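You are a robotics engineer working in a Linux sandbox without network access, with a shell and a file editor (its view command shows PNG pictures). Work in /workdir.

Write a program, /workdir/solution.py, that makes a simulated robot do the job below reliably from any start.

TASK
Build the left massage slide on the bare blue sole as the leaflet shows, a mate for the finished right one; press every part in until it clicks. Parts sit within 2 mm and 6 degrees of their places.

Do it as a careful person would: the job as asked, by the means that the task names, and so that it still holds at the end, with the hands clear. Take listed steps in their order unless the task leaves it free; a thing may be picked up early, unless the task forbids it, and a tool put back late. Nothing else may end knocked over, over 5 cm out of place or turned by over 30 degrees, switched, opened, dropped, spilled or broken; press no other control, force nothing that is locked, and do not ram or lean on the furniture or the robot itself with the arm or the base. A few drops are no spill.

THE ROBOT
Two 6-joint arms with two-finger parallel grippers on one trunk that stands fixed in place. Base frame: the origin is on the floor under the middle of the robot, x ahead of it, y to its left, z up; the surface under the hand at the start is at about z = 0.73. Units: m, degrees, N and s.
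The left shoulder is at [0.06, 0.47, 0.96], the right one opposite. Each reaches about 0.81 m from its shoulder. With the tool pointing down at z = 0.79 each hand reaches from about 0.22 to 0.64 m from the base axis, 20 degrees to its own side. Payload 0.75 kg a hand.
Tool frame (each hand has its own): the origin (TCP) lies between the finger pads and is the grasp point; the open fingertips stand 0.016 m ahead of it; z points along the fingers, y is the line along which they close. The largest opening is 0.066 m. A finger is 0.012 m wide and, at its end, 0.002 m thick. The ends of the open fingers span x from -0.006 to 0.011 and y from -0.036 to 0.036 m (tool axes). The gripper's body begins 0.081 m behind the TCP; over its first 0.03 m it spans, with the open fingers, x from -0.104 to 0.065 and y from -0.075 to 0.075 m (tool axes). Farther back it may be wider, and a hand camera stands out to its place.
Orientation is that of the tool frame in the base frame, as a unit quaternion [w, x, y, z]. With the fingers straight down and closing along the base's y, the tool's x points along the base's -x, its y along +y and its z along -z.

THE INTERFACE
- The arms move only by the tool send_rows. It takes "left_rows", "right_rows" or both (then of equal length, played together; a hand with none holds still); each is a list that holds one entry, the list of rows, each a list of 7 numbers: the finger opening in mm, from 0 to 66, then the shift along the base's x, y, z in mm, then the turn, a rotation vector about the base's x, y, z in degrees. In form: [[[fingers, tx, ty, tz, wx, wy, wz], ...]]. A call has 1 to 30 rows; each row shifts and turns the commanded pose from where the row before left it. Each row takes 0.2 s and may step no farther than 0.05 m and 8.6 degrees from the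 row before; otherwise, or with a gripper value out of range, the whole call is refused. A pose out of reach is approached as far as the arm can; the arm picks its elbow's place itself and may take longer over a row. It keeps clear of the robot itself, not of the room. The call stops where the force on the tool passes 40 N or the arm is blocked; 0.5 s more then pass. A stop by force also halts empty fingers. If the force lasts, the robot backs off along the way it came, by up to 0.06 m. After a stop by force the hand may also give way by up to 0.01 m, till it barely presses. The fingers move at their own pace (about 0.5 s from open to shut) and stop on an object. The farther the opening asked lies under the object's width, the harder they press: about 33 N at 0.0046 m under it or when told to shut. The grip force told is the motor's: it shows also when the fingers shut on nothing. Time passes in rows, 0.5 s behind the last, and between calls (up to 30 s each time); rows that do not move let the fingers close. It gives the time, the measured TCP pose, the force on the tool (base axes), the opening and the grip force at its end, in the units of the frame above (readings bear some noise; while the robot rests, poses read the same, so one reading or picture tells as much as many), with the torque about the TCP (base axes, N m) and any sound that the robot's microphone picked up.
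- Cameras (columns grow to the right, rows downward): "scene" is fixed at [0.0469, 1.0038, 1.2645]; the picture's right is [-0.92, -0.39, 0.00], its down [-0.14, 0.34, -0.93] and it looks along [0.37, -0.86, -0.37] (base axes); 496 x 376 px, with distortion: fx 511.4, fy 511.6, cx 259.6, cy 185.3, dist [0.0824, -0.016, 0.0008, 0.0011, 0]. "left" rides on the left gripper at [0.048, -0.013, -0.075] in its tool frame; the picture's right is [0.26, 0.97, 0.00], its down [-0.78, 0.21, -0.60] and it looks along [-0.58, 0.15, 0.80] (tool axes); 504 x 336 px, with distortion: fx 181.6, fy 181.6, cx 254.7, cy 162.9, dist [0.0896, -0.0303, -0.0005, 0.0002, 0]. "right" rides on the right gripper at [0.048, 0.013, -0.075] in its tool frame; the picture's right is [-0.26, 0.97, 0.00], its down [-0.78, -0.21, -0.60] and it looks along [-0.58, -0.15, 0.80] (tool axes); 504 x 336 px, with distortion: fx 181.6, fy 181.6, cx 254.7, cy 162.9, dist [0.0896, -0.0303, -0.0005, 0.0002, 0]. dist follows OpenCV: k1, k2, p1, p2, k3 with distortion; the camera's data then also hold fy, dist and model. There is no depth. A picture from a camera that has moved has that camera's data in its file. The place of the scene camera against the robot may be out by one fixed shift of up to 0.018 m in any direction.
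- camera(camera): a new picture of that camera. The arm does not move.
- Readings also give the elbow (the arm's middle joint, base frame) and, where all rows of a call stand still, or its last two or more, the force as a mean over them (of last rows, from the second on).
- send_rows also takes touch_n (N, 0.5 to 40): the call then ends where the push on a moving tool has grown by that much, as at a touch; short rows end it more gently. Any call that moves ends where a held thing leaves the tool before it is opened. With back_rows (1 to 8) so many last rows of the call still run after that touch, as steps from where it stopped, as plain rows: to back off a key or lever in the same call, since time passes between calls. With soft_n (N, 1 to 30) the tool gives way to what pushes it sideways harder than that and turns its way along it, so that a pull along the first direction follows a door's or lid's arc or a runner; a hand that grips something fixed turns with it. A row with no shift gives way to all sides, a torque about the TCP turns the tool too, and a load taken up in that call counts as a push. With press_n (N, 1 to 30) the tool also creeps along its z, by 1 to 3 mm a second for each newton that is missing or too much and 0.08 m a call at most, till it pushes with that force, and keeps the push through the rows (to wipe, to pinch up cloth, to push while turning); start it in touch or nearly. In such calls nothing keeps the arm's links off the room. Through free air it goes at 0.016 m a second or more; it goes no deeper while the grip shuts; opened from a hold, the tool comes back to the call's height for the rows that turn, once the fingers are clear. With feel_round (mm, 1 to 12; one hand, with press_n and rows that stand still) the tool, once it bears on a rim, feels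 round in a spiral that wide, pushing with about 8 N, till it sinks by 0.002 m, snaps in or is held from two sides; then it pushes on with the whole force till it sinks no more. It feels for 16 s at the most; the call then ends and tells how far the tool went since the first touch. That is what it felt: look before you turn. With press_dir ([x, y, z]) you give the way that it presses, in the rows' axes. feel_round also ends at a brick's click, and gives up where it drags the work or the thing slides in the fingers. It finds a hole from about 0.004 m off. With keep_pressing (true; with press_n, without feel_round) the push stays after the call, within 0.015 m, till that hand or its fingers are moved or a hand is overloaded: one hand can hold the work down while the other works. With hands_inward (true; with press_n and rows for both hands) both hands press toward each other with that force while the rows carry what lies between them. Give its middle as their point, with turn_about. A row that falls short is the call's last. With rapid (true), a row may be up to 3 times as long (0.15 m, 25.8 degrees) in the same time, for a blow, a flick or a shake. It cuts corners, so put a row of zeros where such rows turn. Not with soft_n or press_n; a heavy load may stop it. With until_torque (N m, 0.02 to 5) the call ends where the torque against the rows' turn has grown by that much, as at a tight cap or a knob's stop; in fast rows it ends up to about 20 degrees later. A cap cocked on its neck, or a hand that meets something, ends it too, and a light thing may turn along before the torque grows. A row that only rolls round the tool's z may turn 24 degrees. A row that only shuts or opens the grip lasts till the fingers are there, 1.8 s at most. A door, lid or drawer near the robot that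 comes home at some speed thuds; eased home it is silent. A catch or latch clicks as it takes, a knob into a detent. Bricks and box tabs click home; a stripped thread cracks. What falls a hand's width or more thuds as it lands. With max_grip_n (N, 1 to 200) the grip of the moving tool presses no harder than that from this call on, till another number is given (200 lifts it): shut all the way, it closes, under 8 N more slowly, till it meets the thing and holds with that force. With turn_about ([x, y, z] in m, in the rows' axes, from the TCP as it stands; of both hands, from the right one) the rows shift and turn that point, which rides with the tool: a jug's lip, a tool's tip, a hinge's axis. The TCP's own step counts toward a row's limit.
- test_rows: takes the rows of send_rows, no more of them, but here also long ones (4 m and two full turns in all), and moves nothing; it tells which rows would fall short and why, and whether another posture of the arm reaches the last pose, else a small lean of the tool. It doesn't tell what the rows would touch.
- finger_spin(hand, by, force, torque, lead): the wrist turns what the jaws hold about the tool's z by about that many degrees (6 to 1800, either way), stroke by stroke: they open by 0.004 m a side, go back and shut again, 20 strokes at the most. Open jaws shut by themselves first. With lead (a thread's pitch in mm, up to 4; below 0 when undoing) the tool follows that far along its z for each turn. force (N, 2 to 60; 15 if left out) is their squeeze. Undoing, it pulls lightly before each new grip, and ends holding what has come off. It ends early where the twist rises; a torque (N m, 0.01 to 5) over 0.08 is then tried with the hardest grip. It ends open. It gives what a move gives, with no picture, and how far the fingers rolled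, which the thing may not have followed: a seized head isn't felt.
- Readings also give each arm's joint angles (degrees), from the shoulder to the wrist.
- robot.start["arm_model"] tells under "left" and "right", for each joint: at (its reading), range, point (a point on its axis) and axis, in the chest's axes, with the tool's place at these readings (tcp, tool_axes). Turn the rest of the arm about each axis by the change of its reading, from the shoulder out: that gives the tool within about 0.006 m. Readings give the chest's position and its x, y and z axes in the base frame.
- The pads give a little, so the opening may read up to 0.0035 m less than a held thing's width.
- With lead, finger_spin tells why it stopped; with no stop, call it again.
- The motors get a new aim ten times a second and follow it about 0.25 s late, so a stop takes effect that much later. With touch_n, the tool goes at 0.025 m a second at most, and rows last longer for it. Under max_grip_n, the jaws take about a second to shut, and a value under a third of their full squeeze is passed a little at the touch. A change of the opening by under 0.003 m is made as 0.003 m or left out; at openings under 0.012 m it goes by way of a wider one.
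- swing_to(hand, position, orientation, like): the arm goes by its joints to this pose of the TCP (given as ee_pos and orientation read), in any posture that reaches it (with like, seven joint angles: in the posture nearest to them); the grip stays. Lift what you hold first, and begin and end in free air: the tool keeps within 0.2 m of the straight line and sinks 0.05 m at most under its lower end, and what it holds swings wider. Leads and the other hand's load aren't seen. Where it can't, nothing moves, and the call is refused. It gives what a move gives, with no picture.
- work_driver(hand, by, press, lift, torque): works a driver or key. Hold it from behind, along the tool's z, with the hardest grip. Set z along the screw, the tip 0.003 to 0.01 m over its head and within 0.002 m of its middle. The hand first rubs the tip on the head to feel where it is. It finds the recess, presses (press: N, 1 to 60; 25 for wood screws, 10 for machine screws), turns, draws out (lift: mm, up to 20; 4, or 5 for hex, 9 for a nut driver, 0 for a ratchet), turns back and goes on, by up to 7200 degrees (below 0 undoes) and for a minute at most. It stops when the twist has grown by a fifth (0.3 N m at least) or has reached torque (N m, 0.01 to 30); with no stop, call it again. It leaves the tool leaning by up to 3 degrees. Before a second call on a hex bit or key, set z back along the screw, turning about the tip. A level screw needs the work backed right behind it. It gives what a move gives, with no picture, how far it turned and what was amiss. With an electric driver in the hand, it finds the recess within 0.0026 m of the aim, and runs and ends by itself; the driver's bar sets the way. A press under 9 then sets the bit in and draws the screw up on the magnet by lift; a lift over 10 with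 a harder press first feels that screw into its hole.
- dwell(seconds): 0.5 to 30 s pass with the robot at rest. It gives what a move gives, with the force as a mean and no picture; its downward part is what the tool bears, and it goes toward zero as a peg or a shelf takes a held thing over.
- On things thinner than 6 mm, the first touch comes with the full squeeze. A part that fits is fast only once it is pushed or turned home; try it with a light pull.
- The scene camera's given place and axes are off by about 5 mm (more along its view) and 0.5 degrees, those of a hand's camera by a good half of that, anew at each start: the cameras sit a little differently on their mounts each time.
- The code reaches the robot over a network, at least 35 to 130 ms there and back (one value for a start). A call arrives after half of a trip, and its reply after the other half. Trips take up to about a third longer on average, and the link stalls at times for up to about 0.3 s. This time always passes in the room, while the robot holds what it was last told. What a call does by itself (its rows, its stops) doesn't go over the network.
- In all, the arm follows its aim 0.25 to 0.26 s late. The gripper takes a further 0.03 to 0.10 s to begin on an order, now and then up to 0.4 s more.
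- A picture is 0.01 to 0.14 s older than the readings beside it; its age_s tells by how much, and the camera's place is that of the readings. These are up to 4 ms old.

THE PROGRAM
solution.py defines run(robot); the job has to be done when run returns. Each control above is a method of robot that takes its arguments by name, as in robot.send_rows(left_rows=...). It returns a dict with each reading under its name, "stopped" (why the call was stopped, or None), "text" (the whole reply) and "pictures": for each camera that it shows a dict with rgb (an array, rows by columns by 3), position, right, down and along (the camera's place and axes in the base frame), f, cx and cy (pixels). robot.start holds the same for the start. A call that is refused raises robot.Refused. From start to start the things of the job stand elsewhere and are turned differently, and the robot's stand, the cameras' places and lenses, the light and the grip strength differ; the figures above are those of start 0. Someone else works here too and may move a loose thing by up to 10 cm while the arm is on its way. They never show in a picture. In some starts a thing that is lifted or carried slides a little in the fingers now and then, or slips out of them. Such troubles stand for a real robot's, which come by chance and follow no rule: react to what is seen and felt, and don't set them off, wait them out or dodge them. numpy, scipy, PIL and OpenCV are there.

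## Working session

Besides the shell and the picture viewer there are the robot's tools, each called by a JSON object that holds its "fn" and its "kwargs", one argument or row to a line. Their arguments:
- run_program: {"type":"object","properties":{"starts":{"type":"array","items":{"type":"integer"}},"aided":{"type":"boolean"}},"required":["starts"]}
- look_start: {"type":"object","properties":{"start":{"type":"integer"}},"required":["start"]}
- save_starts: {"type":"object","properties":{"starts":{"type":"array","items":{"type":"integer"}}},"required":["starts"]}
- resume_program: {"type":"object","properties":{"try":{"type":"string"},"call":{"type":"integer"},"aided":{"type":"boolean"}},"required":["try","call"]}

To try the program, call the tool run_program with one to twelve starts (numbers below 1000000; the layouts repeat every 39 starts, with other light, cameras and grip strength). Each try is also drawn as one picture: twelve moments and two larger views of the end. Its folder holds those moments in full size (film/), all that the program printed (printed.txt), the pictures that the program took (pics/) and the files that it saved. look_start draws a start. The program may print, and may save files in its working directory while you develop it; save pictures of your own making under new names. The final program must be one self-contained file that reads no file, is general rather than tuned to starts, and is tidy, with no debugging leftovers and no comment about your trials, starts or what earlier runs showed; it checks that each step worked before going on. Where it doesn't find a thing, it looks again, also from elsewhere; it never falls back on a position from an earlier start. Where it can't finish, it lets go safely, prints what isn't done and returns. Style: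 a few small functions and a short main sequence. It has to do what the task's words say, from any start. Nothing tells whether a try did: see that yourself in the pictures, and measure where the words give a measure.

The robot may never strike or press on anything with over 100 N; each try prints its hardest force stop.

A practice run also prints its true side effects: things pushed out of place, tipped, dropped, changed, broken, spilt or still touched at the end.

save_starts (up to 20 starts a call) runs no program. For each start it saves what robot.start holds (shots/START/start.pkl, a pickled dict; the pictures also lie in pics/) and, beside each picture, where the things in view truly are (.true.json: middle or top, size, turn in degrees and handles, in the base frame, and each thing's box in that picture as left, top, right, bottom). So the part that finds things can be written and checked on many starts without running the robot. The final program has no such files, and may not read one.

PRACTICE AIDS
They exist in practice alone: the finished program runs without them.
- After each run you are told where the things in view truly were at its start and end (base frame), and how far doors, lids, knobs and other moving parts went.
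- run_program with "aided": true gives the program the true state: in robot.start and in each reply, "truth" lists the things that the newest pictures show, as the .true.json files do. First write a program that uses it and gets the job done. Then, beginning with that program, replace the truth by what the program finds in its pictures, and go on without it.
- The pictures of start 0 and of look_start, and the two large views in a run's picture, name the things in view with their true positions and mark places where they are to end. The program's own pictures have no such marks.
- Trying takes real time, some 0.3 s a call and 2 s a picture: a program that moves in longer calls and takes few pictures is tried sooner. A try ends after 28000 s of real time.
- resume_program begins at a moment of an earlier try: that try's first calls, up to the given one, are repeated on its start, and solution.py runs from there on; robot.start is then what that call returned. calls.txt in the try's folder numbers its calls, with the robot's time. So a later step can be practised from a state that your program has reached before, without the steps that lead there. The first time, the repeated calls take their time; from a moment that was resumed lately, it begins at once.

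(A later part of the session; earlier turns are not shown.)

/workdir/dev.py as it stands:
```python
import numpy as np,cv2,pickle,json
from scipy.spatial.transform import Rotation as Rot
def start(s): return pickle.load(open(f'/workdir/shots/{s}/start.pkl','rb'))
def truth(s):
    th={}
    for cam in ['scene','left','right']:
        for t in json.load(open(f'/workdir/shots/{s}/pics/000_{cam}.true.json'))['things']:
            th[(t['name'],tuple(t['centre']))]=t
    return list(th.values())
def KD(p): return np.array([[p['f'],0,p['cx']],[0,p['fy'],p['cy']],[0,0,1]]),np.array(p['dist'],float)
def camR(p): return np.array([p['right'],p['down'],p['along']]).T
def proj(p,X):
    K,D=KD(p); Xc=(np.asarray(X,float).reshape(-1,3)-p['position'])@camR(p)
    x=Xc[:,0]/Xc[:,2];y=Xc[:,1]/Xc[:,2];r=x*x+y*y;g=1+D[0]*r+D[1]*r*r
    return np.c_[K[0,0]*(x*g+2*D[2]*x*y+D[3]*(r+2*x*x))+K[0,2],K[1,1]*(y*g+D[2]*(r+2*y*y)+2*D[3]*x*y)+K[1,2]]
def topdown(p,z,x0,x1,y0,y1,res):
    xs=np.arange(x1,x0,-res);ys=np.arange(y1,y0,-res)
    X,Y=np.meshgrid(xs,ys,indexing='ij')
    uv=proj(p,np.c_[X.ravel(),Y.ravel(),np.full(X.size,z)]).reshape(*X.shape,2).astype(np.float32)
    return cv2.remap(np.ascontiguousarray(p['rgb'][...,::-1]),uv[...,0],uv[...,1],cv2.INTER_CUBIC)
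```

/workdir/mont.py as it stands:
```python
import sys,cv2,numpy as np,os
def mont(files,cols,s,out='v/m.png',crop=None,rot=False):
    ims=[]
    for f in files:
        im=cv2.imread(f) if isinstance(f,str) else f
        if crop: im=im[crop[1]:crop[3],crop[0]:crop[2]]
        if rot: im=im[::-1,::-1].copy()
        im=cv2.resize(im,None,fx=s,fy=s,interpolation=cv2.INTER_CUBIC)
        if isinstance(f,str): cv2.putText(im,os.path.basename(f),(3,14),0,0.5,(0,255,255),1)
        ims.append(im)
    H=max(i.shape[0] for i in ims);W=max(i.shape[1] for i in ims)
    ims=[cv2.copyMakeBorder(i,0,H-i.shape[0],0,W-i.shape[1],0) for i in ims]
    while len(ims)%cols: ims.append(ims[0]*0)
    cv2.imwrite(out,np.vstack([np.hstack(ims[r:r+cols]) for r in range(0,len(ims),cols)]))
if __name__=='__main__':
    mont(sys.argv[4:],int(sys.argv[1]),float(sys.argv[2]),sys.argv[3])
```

```bash
cd /workdir; head -90 runs/005_start0/printed.txt | cut -c1-150; python3 - <<'E'
import pickle
from mont import mont
L=pickle.load(open('runs/005_start0/log.pkl','rb'))
g=lambda tag:[r['pictures'][r['hand']]['rgb'][...,::-1].copy() for r in L if r['tag']==tag]
mont(g('strap'),4,1,'v/a.png'); mont(g('board')+g('step')[:4],4,1,'v/b.png'); mont(g('sole')+g('finger')[:14:2],4,1,'v/c.png')
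E
```

```text
/workdir/runs/005_start0 True
move left [0.3, 0.35, 0.9] err [-2.2  0.1  0.8] [0.2 0.3 0. ] None 0.066 [4.9, -3.0, -1.4]
move right [0.3, -0.3, 0.9] err [-0.9  0.6  2.8] [0.2 0.5 0.1] None 0.066 [5.4, 3.8, 0.3]
move left [0.3, 0.35, 0.9] err [-2.5  0.3  0.7] [0.2 0.3 0. ] None 0.066 [4.5, -2.1, -0.3]
move right [0.3, -0.3, 0.9] err [-1.1  0.5  2.8] [0.2 0.5 0.1] None 0.066 [4.9, 2.9, -0.1]
move left [0.3, 0.35, 0.9] err [-2.7  0.3  0.7] [0.1 0.3 0. ] None 0.0551 [1.7, -1.8, -0.7]
move right [0.3, -0.3, 0.9] err [-0.6  0.8  2.3] [0.5 0.2 0.1] None 0.0551 [4.9, 3.5, -0.7]
move left [0.3, 0.35, 0.9] err [-2.4  0.1  0.7] [0.  0.3 0. ] None 0.045 [5.2, -3.7, -0.4]
move right [0.3, -0.3, 0.9] err [-0.6  0.2  2.3] [0.3 0.2 0.1] None 0.045 [3.4, 2.1, -2.1]
move left [0.3, 0.35, 0.9] err [-2.5  0.1  0.7] [-0.1  0.3 -0.1] None 0.0351 [2.8, -1.2, -0.6]
move right [0.3, -0.3, 0.9] err [-0.8 -0.4  2.5] [0.2 0.2 0.1] None 0.0351 [3.3, 1.6, -2.2]
move left [0.3, 0.35, 0.9] err [-2.3  0.1  0.8] [-0.2  0.2 -0.1] None 0.025 [4.9, -2.6, -0.7]
move right [0.3, -0.3, 0.9] err [-1.3  0.   2.6] [0.3 0.3 0.1] None 0.025 [2.0, 2.3, -3.2]
move left [0.3, 0.35, 0.9] err [-2.6  0.2  0.7] [-0.3  0.3 -0.2] None 0.0169 [1.4, -1.0, -1.0]
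move right [0.3, -0.3, 0.9] err [-1.3 -0.5  2.8] [0.2 0.3 0.2] None 0.0169 [0.8, 0.8, -2.6]
move left [0.3, 0.35, 0.9] err [-2.4  0.6  0.8] [-0.2  0.2 -0.1] None 0.0099 [2.3, -2.1, -1.5]
move right [0.3, -0.3, 0.9] err [-1.6 -0.1  2.7] [0.3 0.3 0.2] None 0.0099 [0.3, 1.1, -0.6]
move left [0.3, 0.35, 0.9] err [-2.5  0.6  0.8] [-0.3  0.3 -0.2] None 0.0 [2.0, -1.6, -1.8]
move right [0.3, -0.3, 0.9] err [-1.4 -0.5  2.8] [0.3 0.3 0.3] None 0.0 [1.1, 0.1, -1.0]
move left [0.3, 0.35, 0.9] err [-2.2  1.2  0.9] [-0.2  0.2 -0.1] None 0.0099 [1.8, -1.4, -1.1]
move right [0.3, -0.3, 0.9] err [-1.4 -0.5  2.9] [0.3 0.3 0.1] None 0.0099 [0.9, 0.6, -1.8]
move left [0.3, 0.35, 0.9] err [-2.3  1.1  1. ] [-0.5  0.3 -0.2] None 0.025 [1.7, -1.8, -0.8]
move right [0.3, -0.3, 0.9] err [-1.1 -0.6  3.1] [0.2 0.2 0. ] None 0.025 [1.0, 0.0, -0.4]
move left [0.3, 0.35, 0.9] err [-2.2  1.6  1.1] [-0.1  0.1  0.5] None 0.045 [1.8, -0.6, -2.0]
move right [0.3, -0.3, 0.9] err [-1.4  0.   3.2] [0.3 0.3 0. ] None 0.045 [0.5, 1.2, -1.2]
move right [0.47, -0.11, 0.86] err [-2.7 -3.2  0.8] [0.1 0.3 0. ] None 0.066 [-7.5, -6.0, 0.2]
move right [0.48, -0.11, 0.82] err [-4.2 -2.7  2.1] [0.1 0.2 0. ] None 0.066 [-6.9, -4.5, 2.0]
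move right [0.49, -0.07, 0.8] err [-5.5 -2.3  1.2] [0.1 0.5 0.6] None 0.066 [-7.2, -7.3, 1.5]
move right [0.48, -0.16, 0.79] err [-5.1 -4.3 -8.7] [-0.2  1.  -0.1] None 0.066 [2.3, 2.0, -3.3]
move right [0.45, -0.08, 0.8] err [ -3.5  -5.3 -11.6] [-0.8  2.   0.2] None 0.066 [5.8, 4.6, -4.4]
move right [0.46, -0.02, 0.82] err [-1.8 -4.2  0.1] [-0.3  1.4  0.2] None 0.066 [-7.0, -6.8, 1.8]
move right [0.42, -0.16, 0.81] err [-2.6 -2.4 -7.8] [-1.1 -0.1  0.4] None 0.066 [7.1, 6.0, -3.8]
move right [0.42, -0.2, 0.83] err [-2.3 -2.3 -6.2] [-1.4  0.4  0.6] None 0.066 [7.2, 5.9, -3.1]
move right [0.52, -0.1, 0.86] err [-2.9 -4.1 -1.5] [0.2 0.6 0.1] None 0.066 [-7.4, -6.2, 0.0]
move right [0.5, -0.2, 0.9] err [ -2.4  -4.4 -10.8] [-0.5  1.   0. ] None 0.066 [5.0, 2.4, -2.4]
move right [0.42, -0.356, 0.85] err [-2.3 -1.4 -2. ] [0.3 1.2 0.1] None 0.066 [7.0, 2.5, -3.6]
move right [0.42, -0.356, 0.8] err [-0.2 -1.2  7.2] [0.7 0.1 0.1] None 0.066 [0.5, -0.3, 2.7]
move right [0.45, -0.356, 0.8] err [-2.3 -3.1  0.4] [0.3 0.8 0.5] None 0.066 [4.3, 1.2, -3.4]
move right [0.42, -0.356, 0.81] err [ 25.8  -2.  -10.6] [  5.8  -7.4 -47.2] None 0.066 [3.8, 1.2, -3.4]
move right [0.42, -0.33, 0.8] err [ 26.6 -26.4   0.7] [ -9.4   6.6 -86.1] None 0.066 [4.6, 1.6, -2.0]
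move right [0.42, -0.356, 0.86] err [ 26.6 -27.3   4.2] [-50.6  -2.2 -69.9] None 0.066 [-8.0, -3.4, 0.7]
move right [0.558, -0.387, 0.87] err [-21.9 -16.1  -2.2] [-49.9   4.3 -67.1] None 0.066 [-13.5, -3.2, 0.2]
move right [0.558, -0.387, 0.82] err [-19.6 -17.3  16.3] [-49.6   3.3 -68. ] None 0.0637 [-3.3, 0.1, 19.4]
move right [0.58, -0.387, 0.82] err [-26.  -18.6 -13.1] [-11.2   6.7 -83.4] None 0.066 [12.0, 3.7, -3.7]
move right [0.558, -0.387, 0.83] err [-22.  -16.4  -0.8] [-11.6  21.8 -79.8] None 0.066 [-13.3, -2.2, 1.1]
move right [0.55, -0.4, 0.83] err [-24.3 -16.3 -12.7] [  3.4   3.7 -83.1] None 0.066 [17.0, 1.9, -3.0]
move right [0.558, -0.387, 0.88] err [-22.8 -17.2 -13.1] [-38.9   5.7 -74.6] None 0.066 [14.9, 4.3, -2.2]
move right [0.657, -0.356, 0.84] err [-64.7 -31.   14.1] [-22.6   8.3 -84.4] None 0.066 [-6.3, -2.8, 0.3]
move right [0.657, -0.356, 0.79] err [-67.9 -32.8   6.7] [-23.3   8.5 -84. ] None 0.066 [10.9, 3.1, -1.8]
move right [0.5, -0.35, 0.95] err [-59.5 -31.5   3.4] [-54.3  11.5 -67.5] None 0.066 [10.9, 3.9, -1.4]
move left [0.58, 0.21, 0.88] err [-2.9  3.9 -2.5] [-0.5  0.5  0.5] None 0.066 [-9.7, 4.2, -0.5]
move left [0.58, 0.21, 0.82] err [-0.6  1.9  3. ] [-0.6  0.2  0.1] None 0.066 [1.2, 0.2, 2.5]
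move left [0.55, 0.15, 0.79] err [-3.5 -0.2  0.5] [-0.4  0.4 -0. ] None 0.066 [-1.6, 0.8, 2.0]
move left [0.56, 0.26, 0.79] err [ -4.3   2.8 -13.1] [ 0.2  1.4 -0.1] None 0.066 [8.4, -4.2, -4.8]
move left [0.65, 0.14, 0.8] err [-4.4  3.5 -4.5] [-0.1  0.9 -0.1] None 0.066 [-9.1, 5.5, 3.0]
move left [0.655, 0.13, 0.775] err [-4.   4.3 -5. ] [-0.1  0.6 -0.1] None 0.066 [-10.6, 7.3, 3.0]
move left [0.68, 0.24, 0.78] err [ -6.6  -4.  -16.4] [-0.2  1.  -0.4] None 0.066 [11.8, -7.0, -3.5]
move left [0.63, 0.22, 0.775] err [ -2.    7.2 -11.8] [-0.2  1.3  0.6] None 0.0658 [10.8, -4.5, -1.2]
move left [0.58, 0.14, 0.77] err [-4.5  2.9 -3. ] [-0.2  0.7 -0.3] None 0.066 [-8.8, 5.1, 2.2]
move left [0.52, 0.135, 0.77] err [-2.   3.7 -1.2] [-0.  -0.1 -0.1] None 0.066 [-8.3, 5.8, 1.9]
move left [0.55, 0.2, 0.8] err [ -5.2   2.5 -14.9] [ 0.1  2.3 -0.2] None 0.066 [8.9, -4.7, -4.2]
move left [0.58, 0.24, 0.8] err [-3.5 -0.8 -2.3] [ 0.4  0.1 -0.4] None 0.066 [-9.8, 5.2, 0.9]
move left [0.55 0.21 0.8 ] err [ -5.3   2.  -14.8] [ 0.2  1.4 -0.4] None 0.066 [4.8, -3.5, -4.0]
move left [0.55  0.21  0.803] err [ -6.    2.2 -16.3] [ 0.3  1.5 -0.2] None 0.066 [5.5, -2.5, -4.5]
move left [0.55  0.21  0.806] err [ -6.7   2.8 -17.5] [ 0.5  1.8 -0.2] None 0.066 [2.7, -1.6, -5.1]
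move left [0.55  0.21  0.809] err [ -6.6   3.2 -17.5] [ 0.5  1.8 -0.2] None 0.066 [2.6, -1.9, -4.7]
move left [0.55  0.21  0.812] err [ -6.8   3.2 -17.3] [ 0.5  1.8 -0.2] None 0.066 [2.2, -1.0, -5.2]
move left [0.55  0.21  0.815] err [ -6.9   3.1 -17.5] [ 0.5  1.8 -0.1] None 0.066 [2.7, -1.6, -4.4]
move left [0.55  0.21  0.818] err [ -7.2   3.3 -18.1] [ 0.5  1.8 -0.1] None 0.066 [1.9, -0.6, -5.2]
move left [0.55  0.21  0.821] err [ -6.9   3.3 -18.2] [ 0.5  1.8 -0.1] None 0.066 [0.0, -0.9, -5.0]
move left [0.55  0.21  0.824] err [ -7.    3.2 -17.7] [ 0.5  1.8 -0.1] None 0.066 [1.5, -2.0, -5.1]
move left [0.55  0.21  0.821] err [ -6.5   3.  -14. ] [ 0.5  1.8 -0.1] None 0.066 [3.0, -1.3, -2.4]
move left [0.55  0.21  0.818] err [ -5.3   2.4 -10.3] [0.3 1.4 0. ] None 0.066 [2.1, -1.1, -0.9]
move left [0.55  0.21  0.815] err [-4.1  1.6 -6.9] [-0.   1.1 -0. ] None 0.066 [1.7, 0.8, 0.1]
move left [0.55  0.21  0.812] err [-3.1  1.1 -3.6] [-0.2  0.9 -0.1] None 0.066 [-0.6, 0.0, 0.7]
move left [0.55  0.21  0.809] err [-2.4  0.5 -0.2] [-0.3  0.5 -0.1] None 0.066 [-0.3, 0.3, 2.1]
move left [0.55  0.21  0.806] err [-1.3 -0.1  1.8] [-0.5  0.2 -0.1] None 0.066 [0.6, 0.0, 2.2]
move left [0.55  0.21  0.803] err [-1.  -0.2  1.5] [-0.5  0.2 -0.1] None 0.066 [-0.7, 0.3, 2.6]
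move left [0.55 0.21 0.8 ] err [-1.  -0.2  1.5] [-0.5  0.2 -0.2] None 0.066 [-0.1, -0.1, 2.8]
move left [0.553 0.21  0.8  ] err [-4.2  0.  -1.4] [-0.5  0.4 -0.2] None 0.066 [-7.6, 3.7, 1.2]
move left [0.556 0.21  0.8  ] err [-3.9  1.2 -1.4] [-0.4  0.3 -0.1] None 0.066 [-7.7, 4.0, 1.1]
move left [0.559 0.21  0.8  ] err [-4.2  0.8 -1.8] [-0.4  0.4 -0.1] None 0.066 [-7.4, 4.2, 1.9]
move left [0.562 0.21  0.8  ] err [-4.   0.9 -1.1] [-0.4  0.3 -0.1] None 0.066 [-8.0, 3.6, 0.6]
move left [0.565 0.21  0.8  ] err [-4.2  0.5 -1.2] [-0.4  0.3  0. ] None 0.066 [-7.3, 3.9, 1.3]
move left [0.568 0.21  0.8  ] err [-4.   0.9 -1.2] [-0.4  0.3  0. ] None 0.066 [-7.5, 4.1, 1.0]
move left [0.571 0.21  0.8  ] err [-4.5  1.5 -2. ] [-0.4  0.4 -0.1] None 0.066 [-8.4, 3.7, 1.8]
move left [0.574 0.21  0.8  ] err [-4.8  0.6 -1.9] [-0.4  0.4 -0.1] None 0.066 [-9.3, 3.9, 1.8]
move left [0.571 0.21  0.8  ] err [-1.8  0.6 -2.1] [-0.4  0.4 -0.1] None 0.066 [2.3, -2.0, 2.3]
move left [0.568 0.21  0.8  ] err [-2.8  2.7 -7.3] [-0.   0.9 -0. ] None 0.066 [5.4, -2.6, -0.8]
move left [0.565 0.21  0.8  ] err [ -2.2   4.  -10.6] [-0.   1.2  0.1] None 0.066 [6.3, -4.1, -1.6]
```

View /workdir/v/a.png

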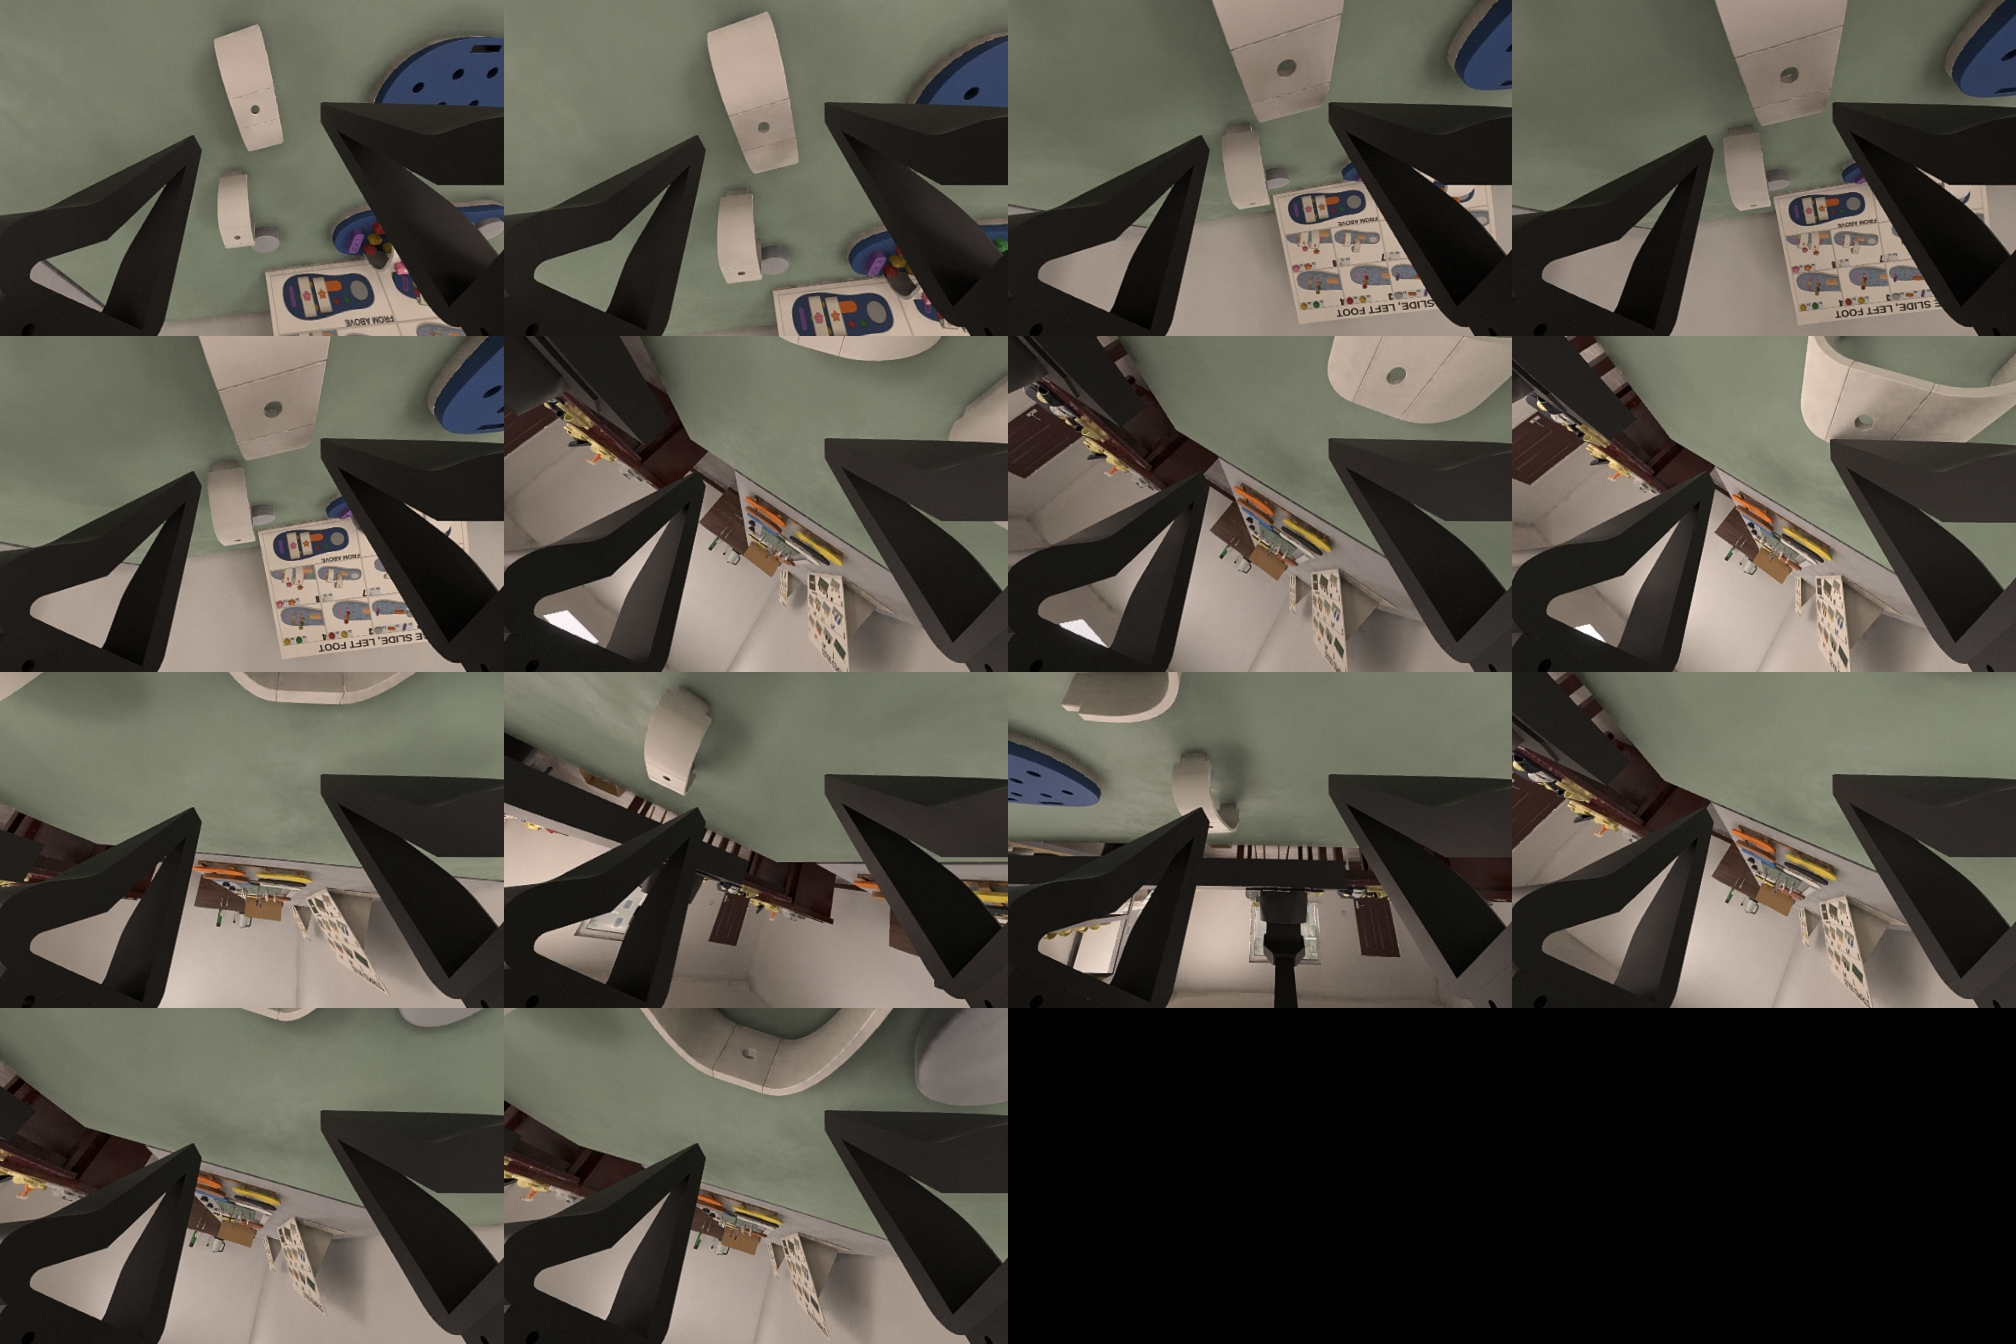

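View /workdir/v/b.png

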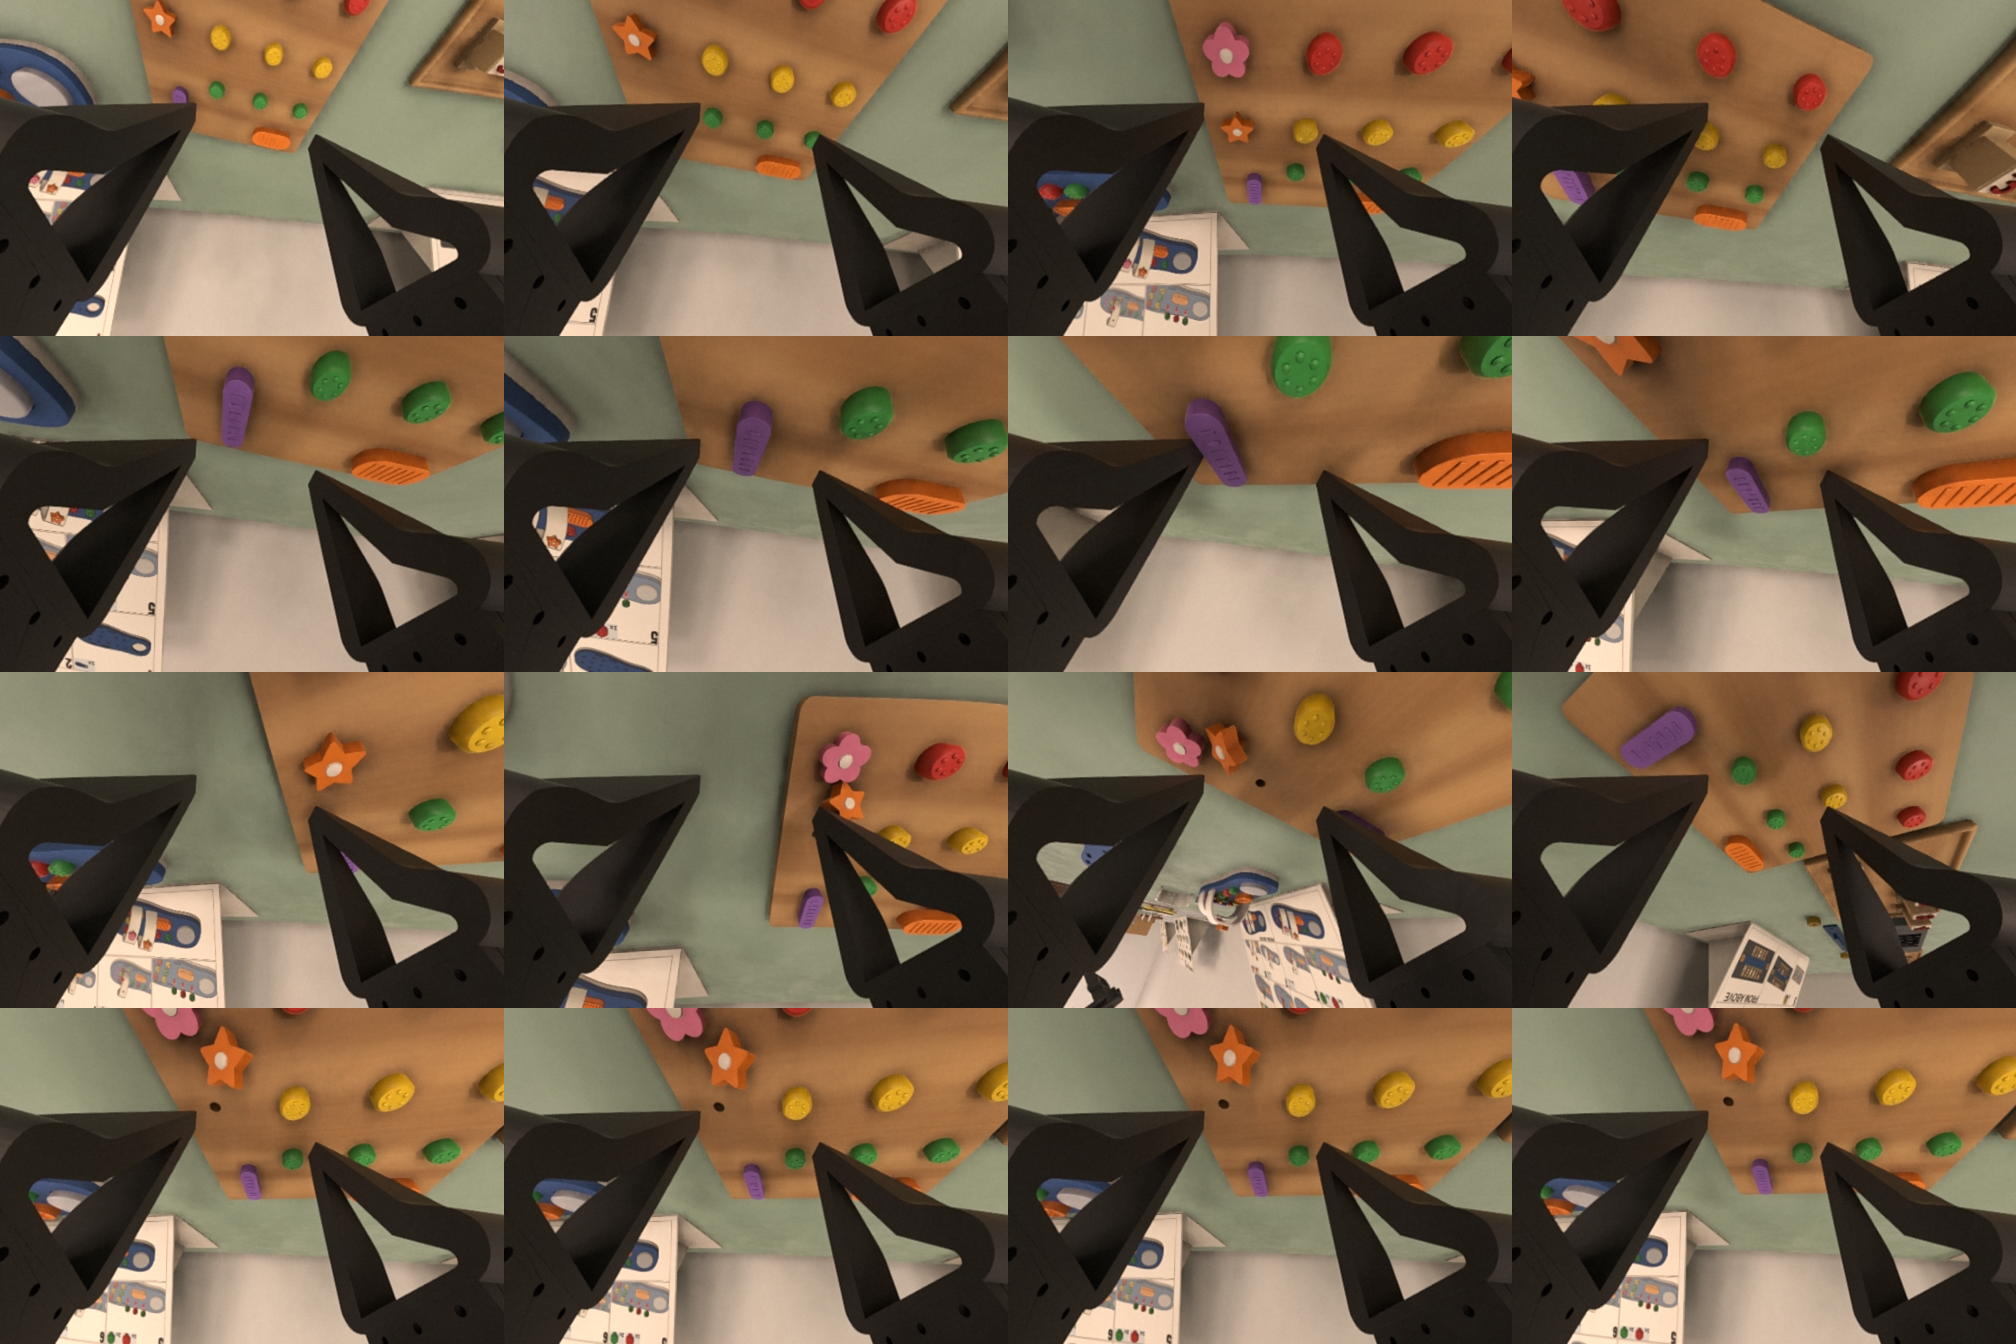

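View /workdir/v/c.png

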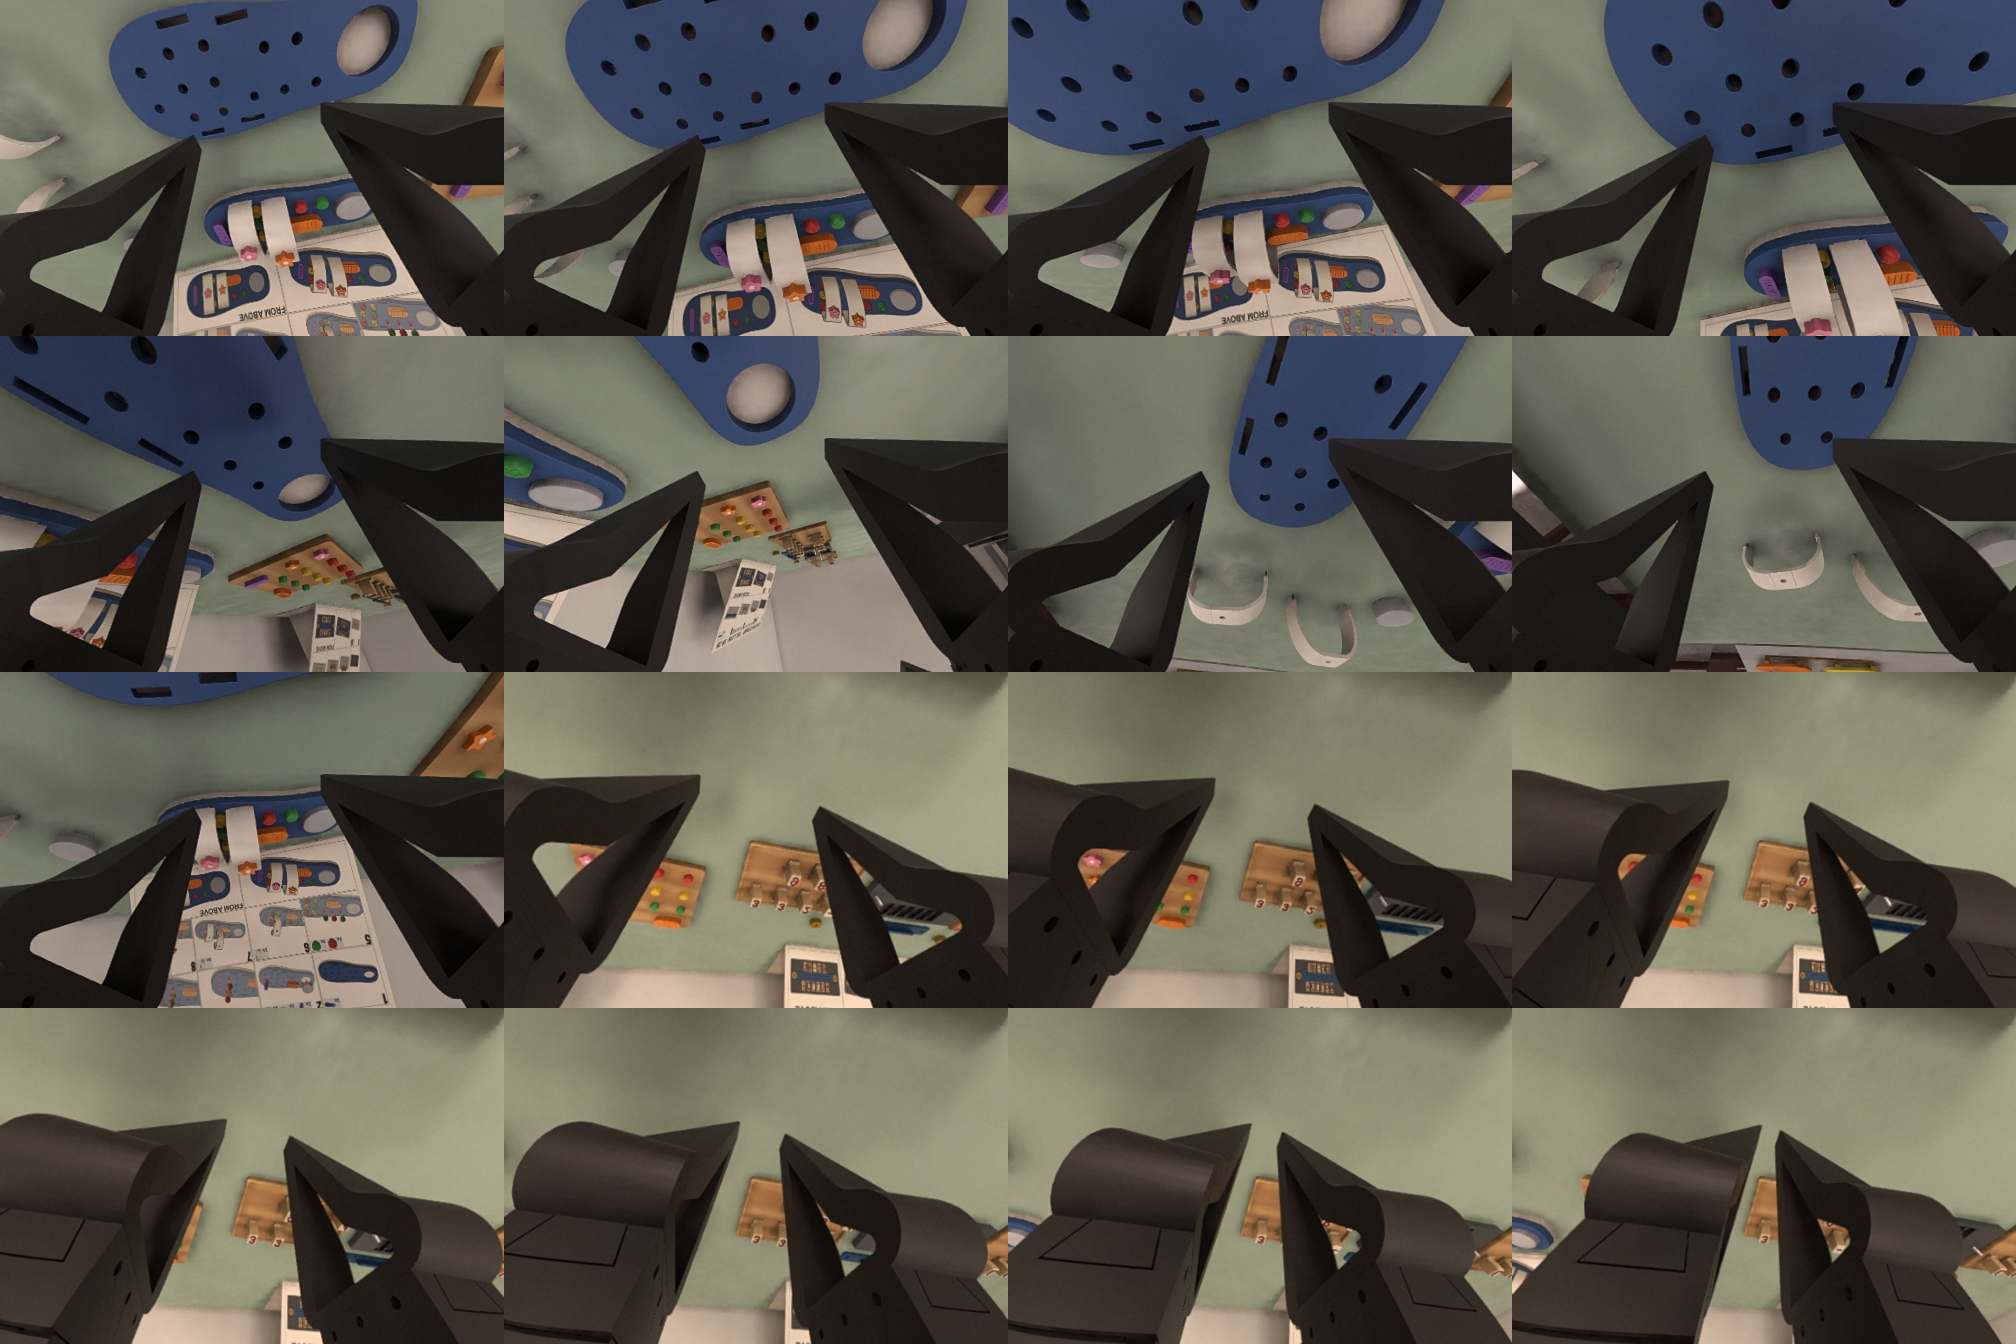

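```bash
cd /workdir; cat >> dev.py <<'E'
def quatR(q): return Rot.from_quat([q[1],q[2],q[3],q[0]]).as_matrix()
J6=[0,1,3,4,5,6]
class Kin:
    def __init__(s,m):
        s.at=np.array(m['at'])[J6];s.pt=np.array(m['point'])[J6]+[0,0,0.96];s.ax=np.array(m['axis'])[J6]
        s.ax/=np.linalg.norm(s.ax,axis=1)[:,None]
        s.p=np.array(m['tcp'])+[0,0,0.96];s.R=Rot.from_matrix(np.array(m['tool_axes']).T).as_matrix()
    def fk(s,q):
        R=np.eye(3);t=np.zeros(3);A=[];P=[]
        for a,p,d in zip(s.ax,s.pt,np.radians(q-s.at)):
            A.append(R@a);P.append(R@p+t)
            r=Rot.from_rotvec(a*d).as_matrix();t=R@(p-r@p)+t;R=R@r
        p=R@s.p+t;A=np.array(A)
        return p,R@s.R,np.vstack([np.cross(A,p-np.array(P)).T,A.T])
    def ik(s,p,R,q):
        q=np.array(q,float)
        for i in range(20):
            pp,RR,J=s.fk(q)
            e=np.r_[p-pp,Rot.from_matrix(R@RR.T).as_rotvec()]
            q+=np.degrees(np.linalg.solve(J.T@J+1e-6*np.eye(6),J.T@e))
        return q
E
python3 - <<'E'
from dev import *
np.set_printoptions(precision=2,suppress=True,linewidth=170)
L=pickle.load(open('runs/005_start0/log.pkl','rb'))
S=start(0);K={h:Kin(S['arm_model'][h]) for h in ('left','right')}
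for r in L:
    if r['tag'] in('finger','strap'): continue
    h=r['hand'];k=K[h];q=np.array(r[h+'_joint angles'])[J6]
    p,R,J=k.fk(q)
    pm,Rm=np.array(r[h+'_ee_pos']),quatR(r[h+'_orientation'])
    qc=k.ik(*r['cmd'],q);qm=k.ik(pm,Rm,q)
    print(r['tag'][:3],(p-pm)*1000,'qc',qc,'qm-qc',qm-qc)
E
```

```text
Traceback (most recent call last):
  File "<stdin>", line 7, in <module>
KeyError: 'right_joint angles'
```

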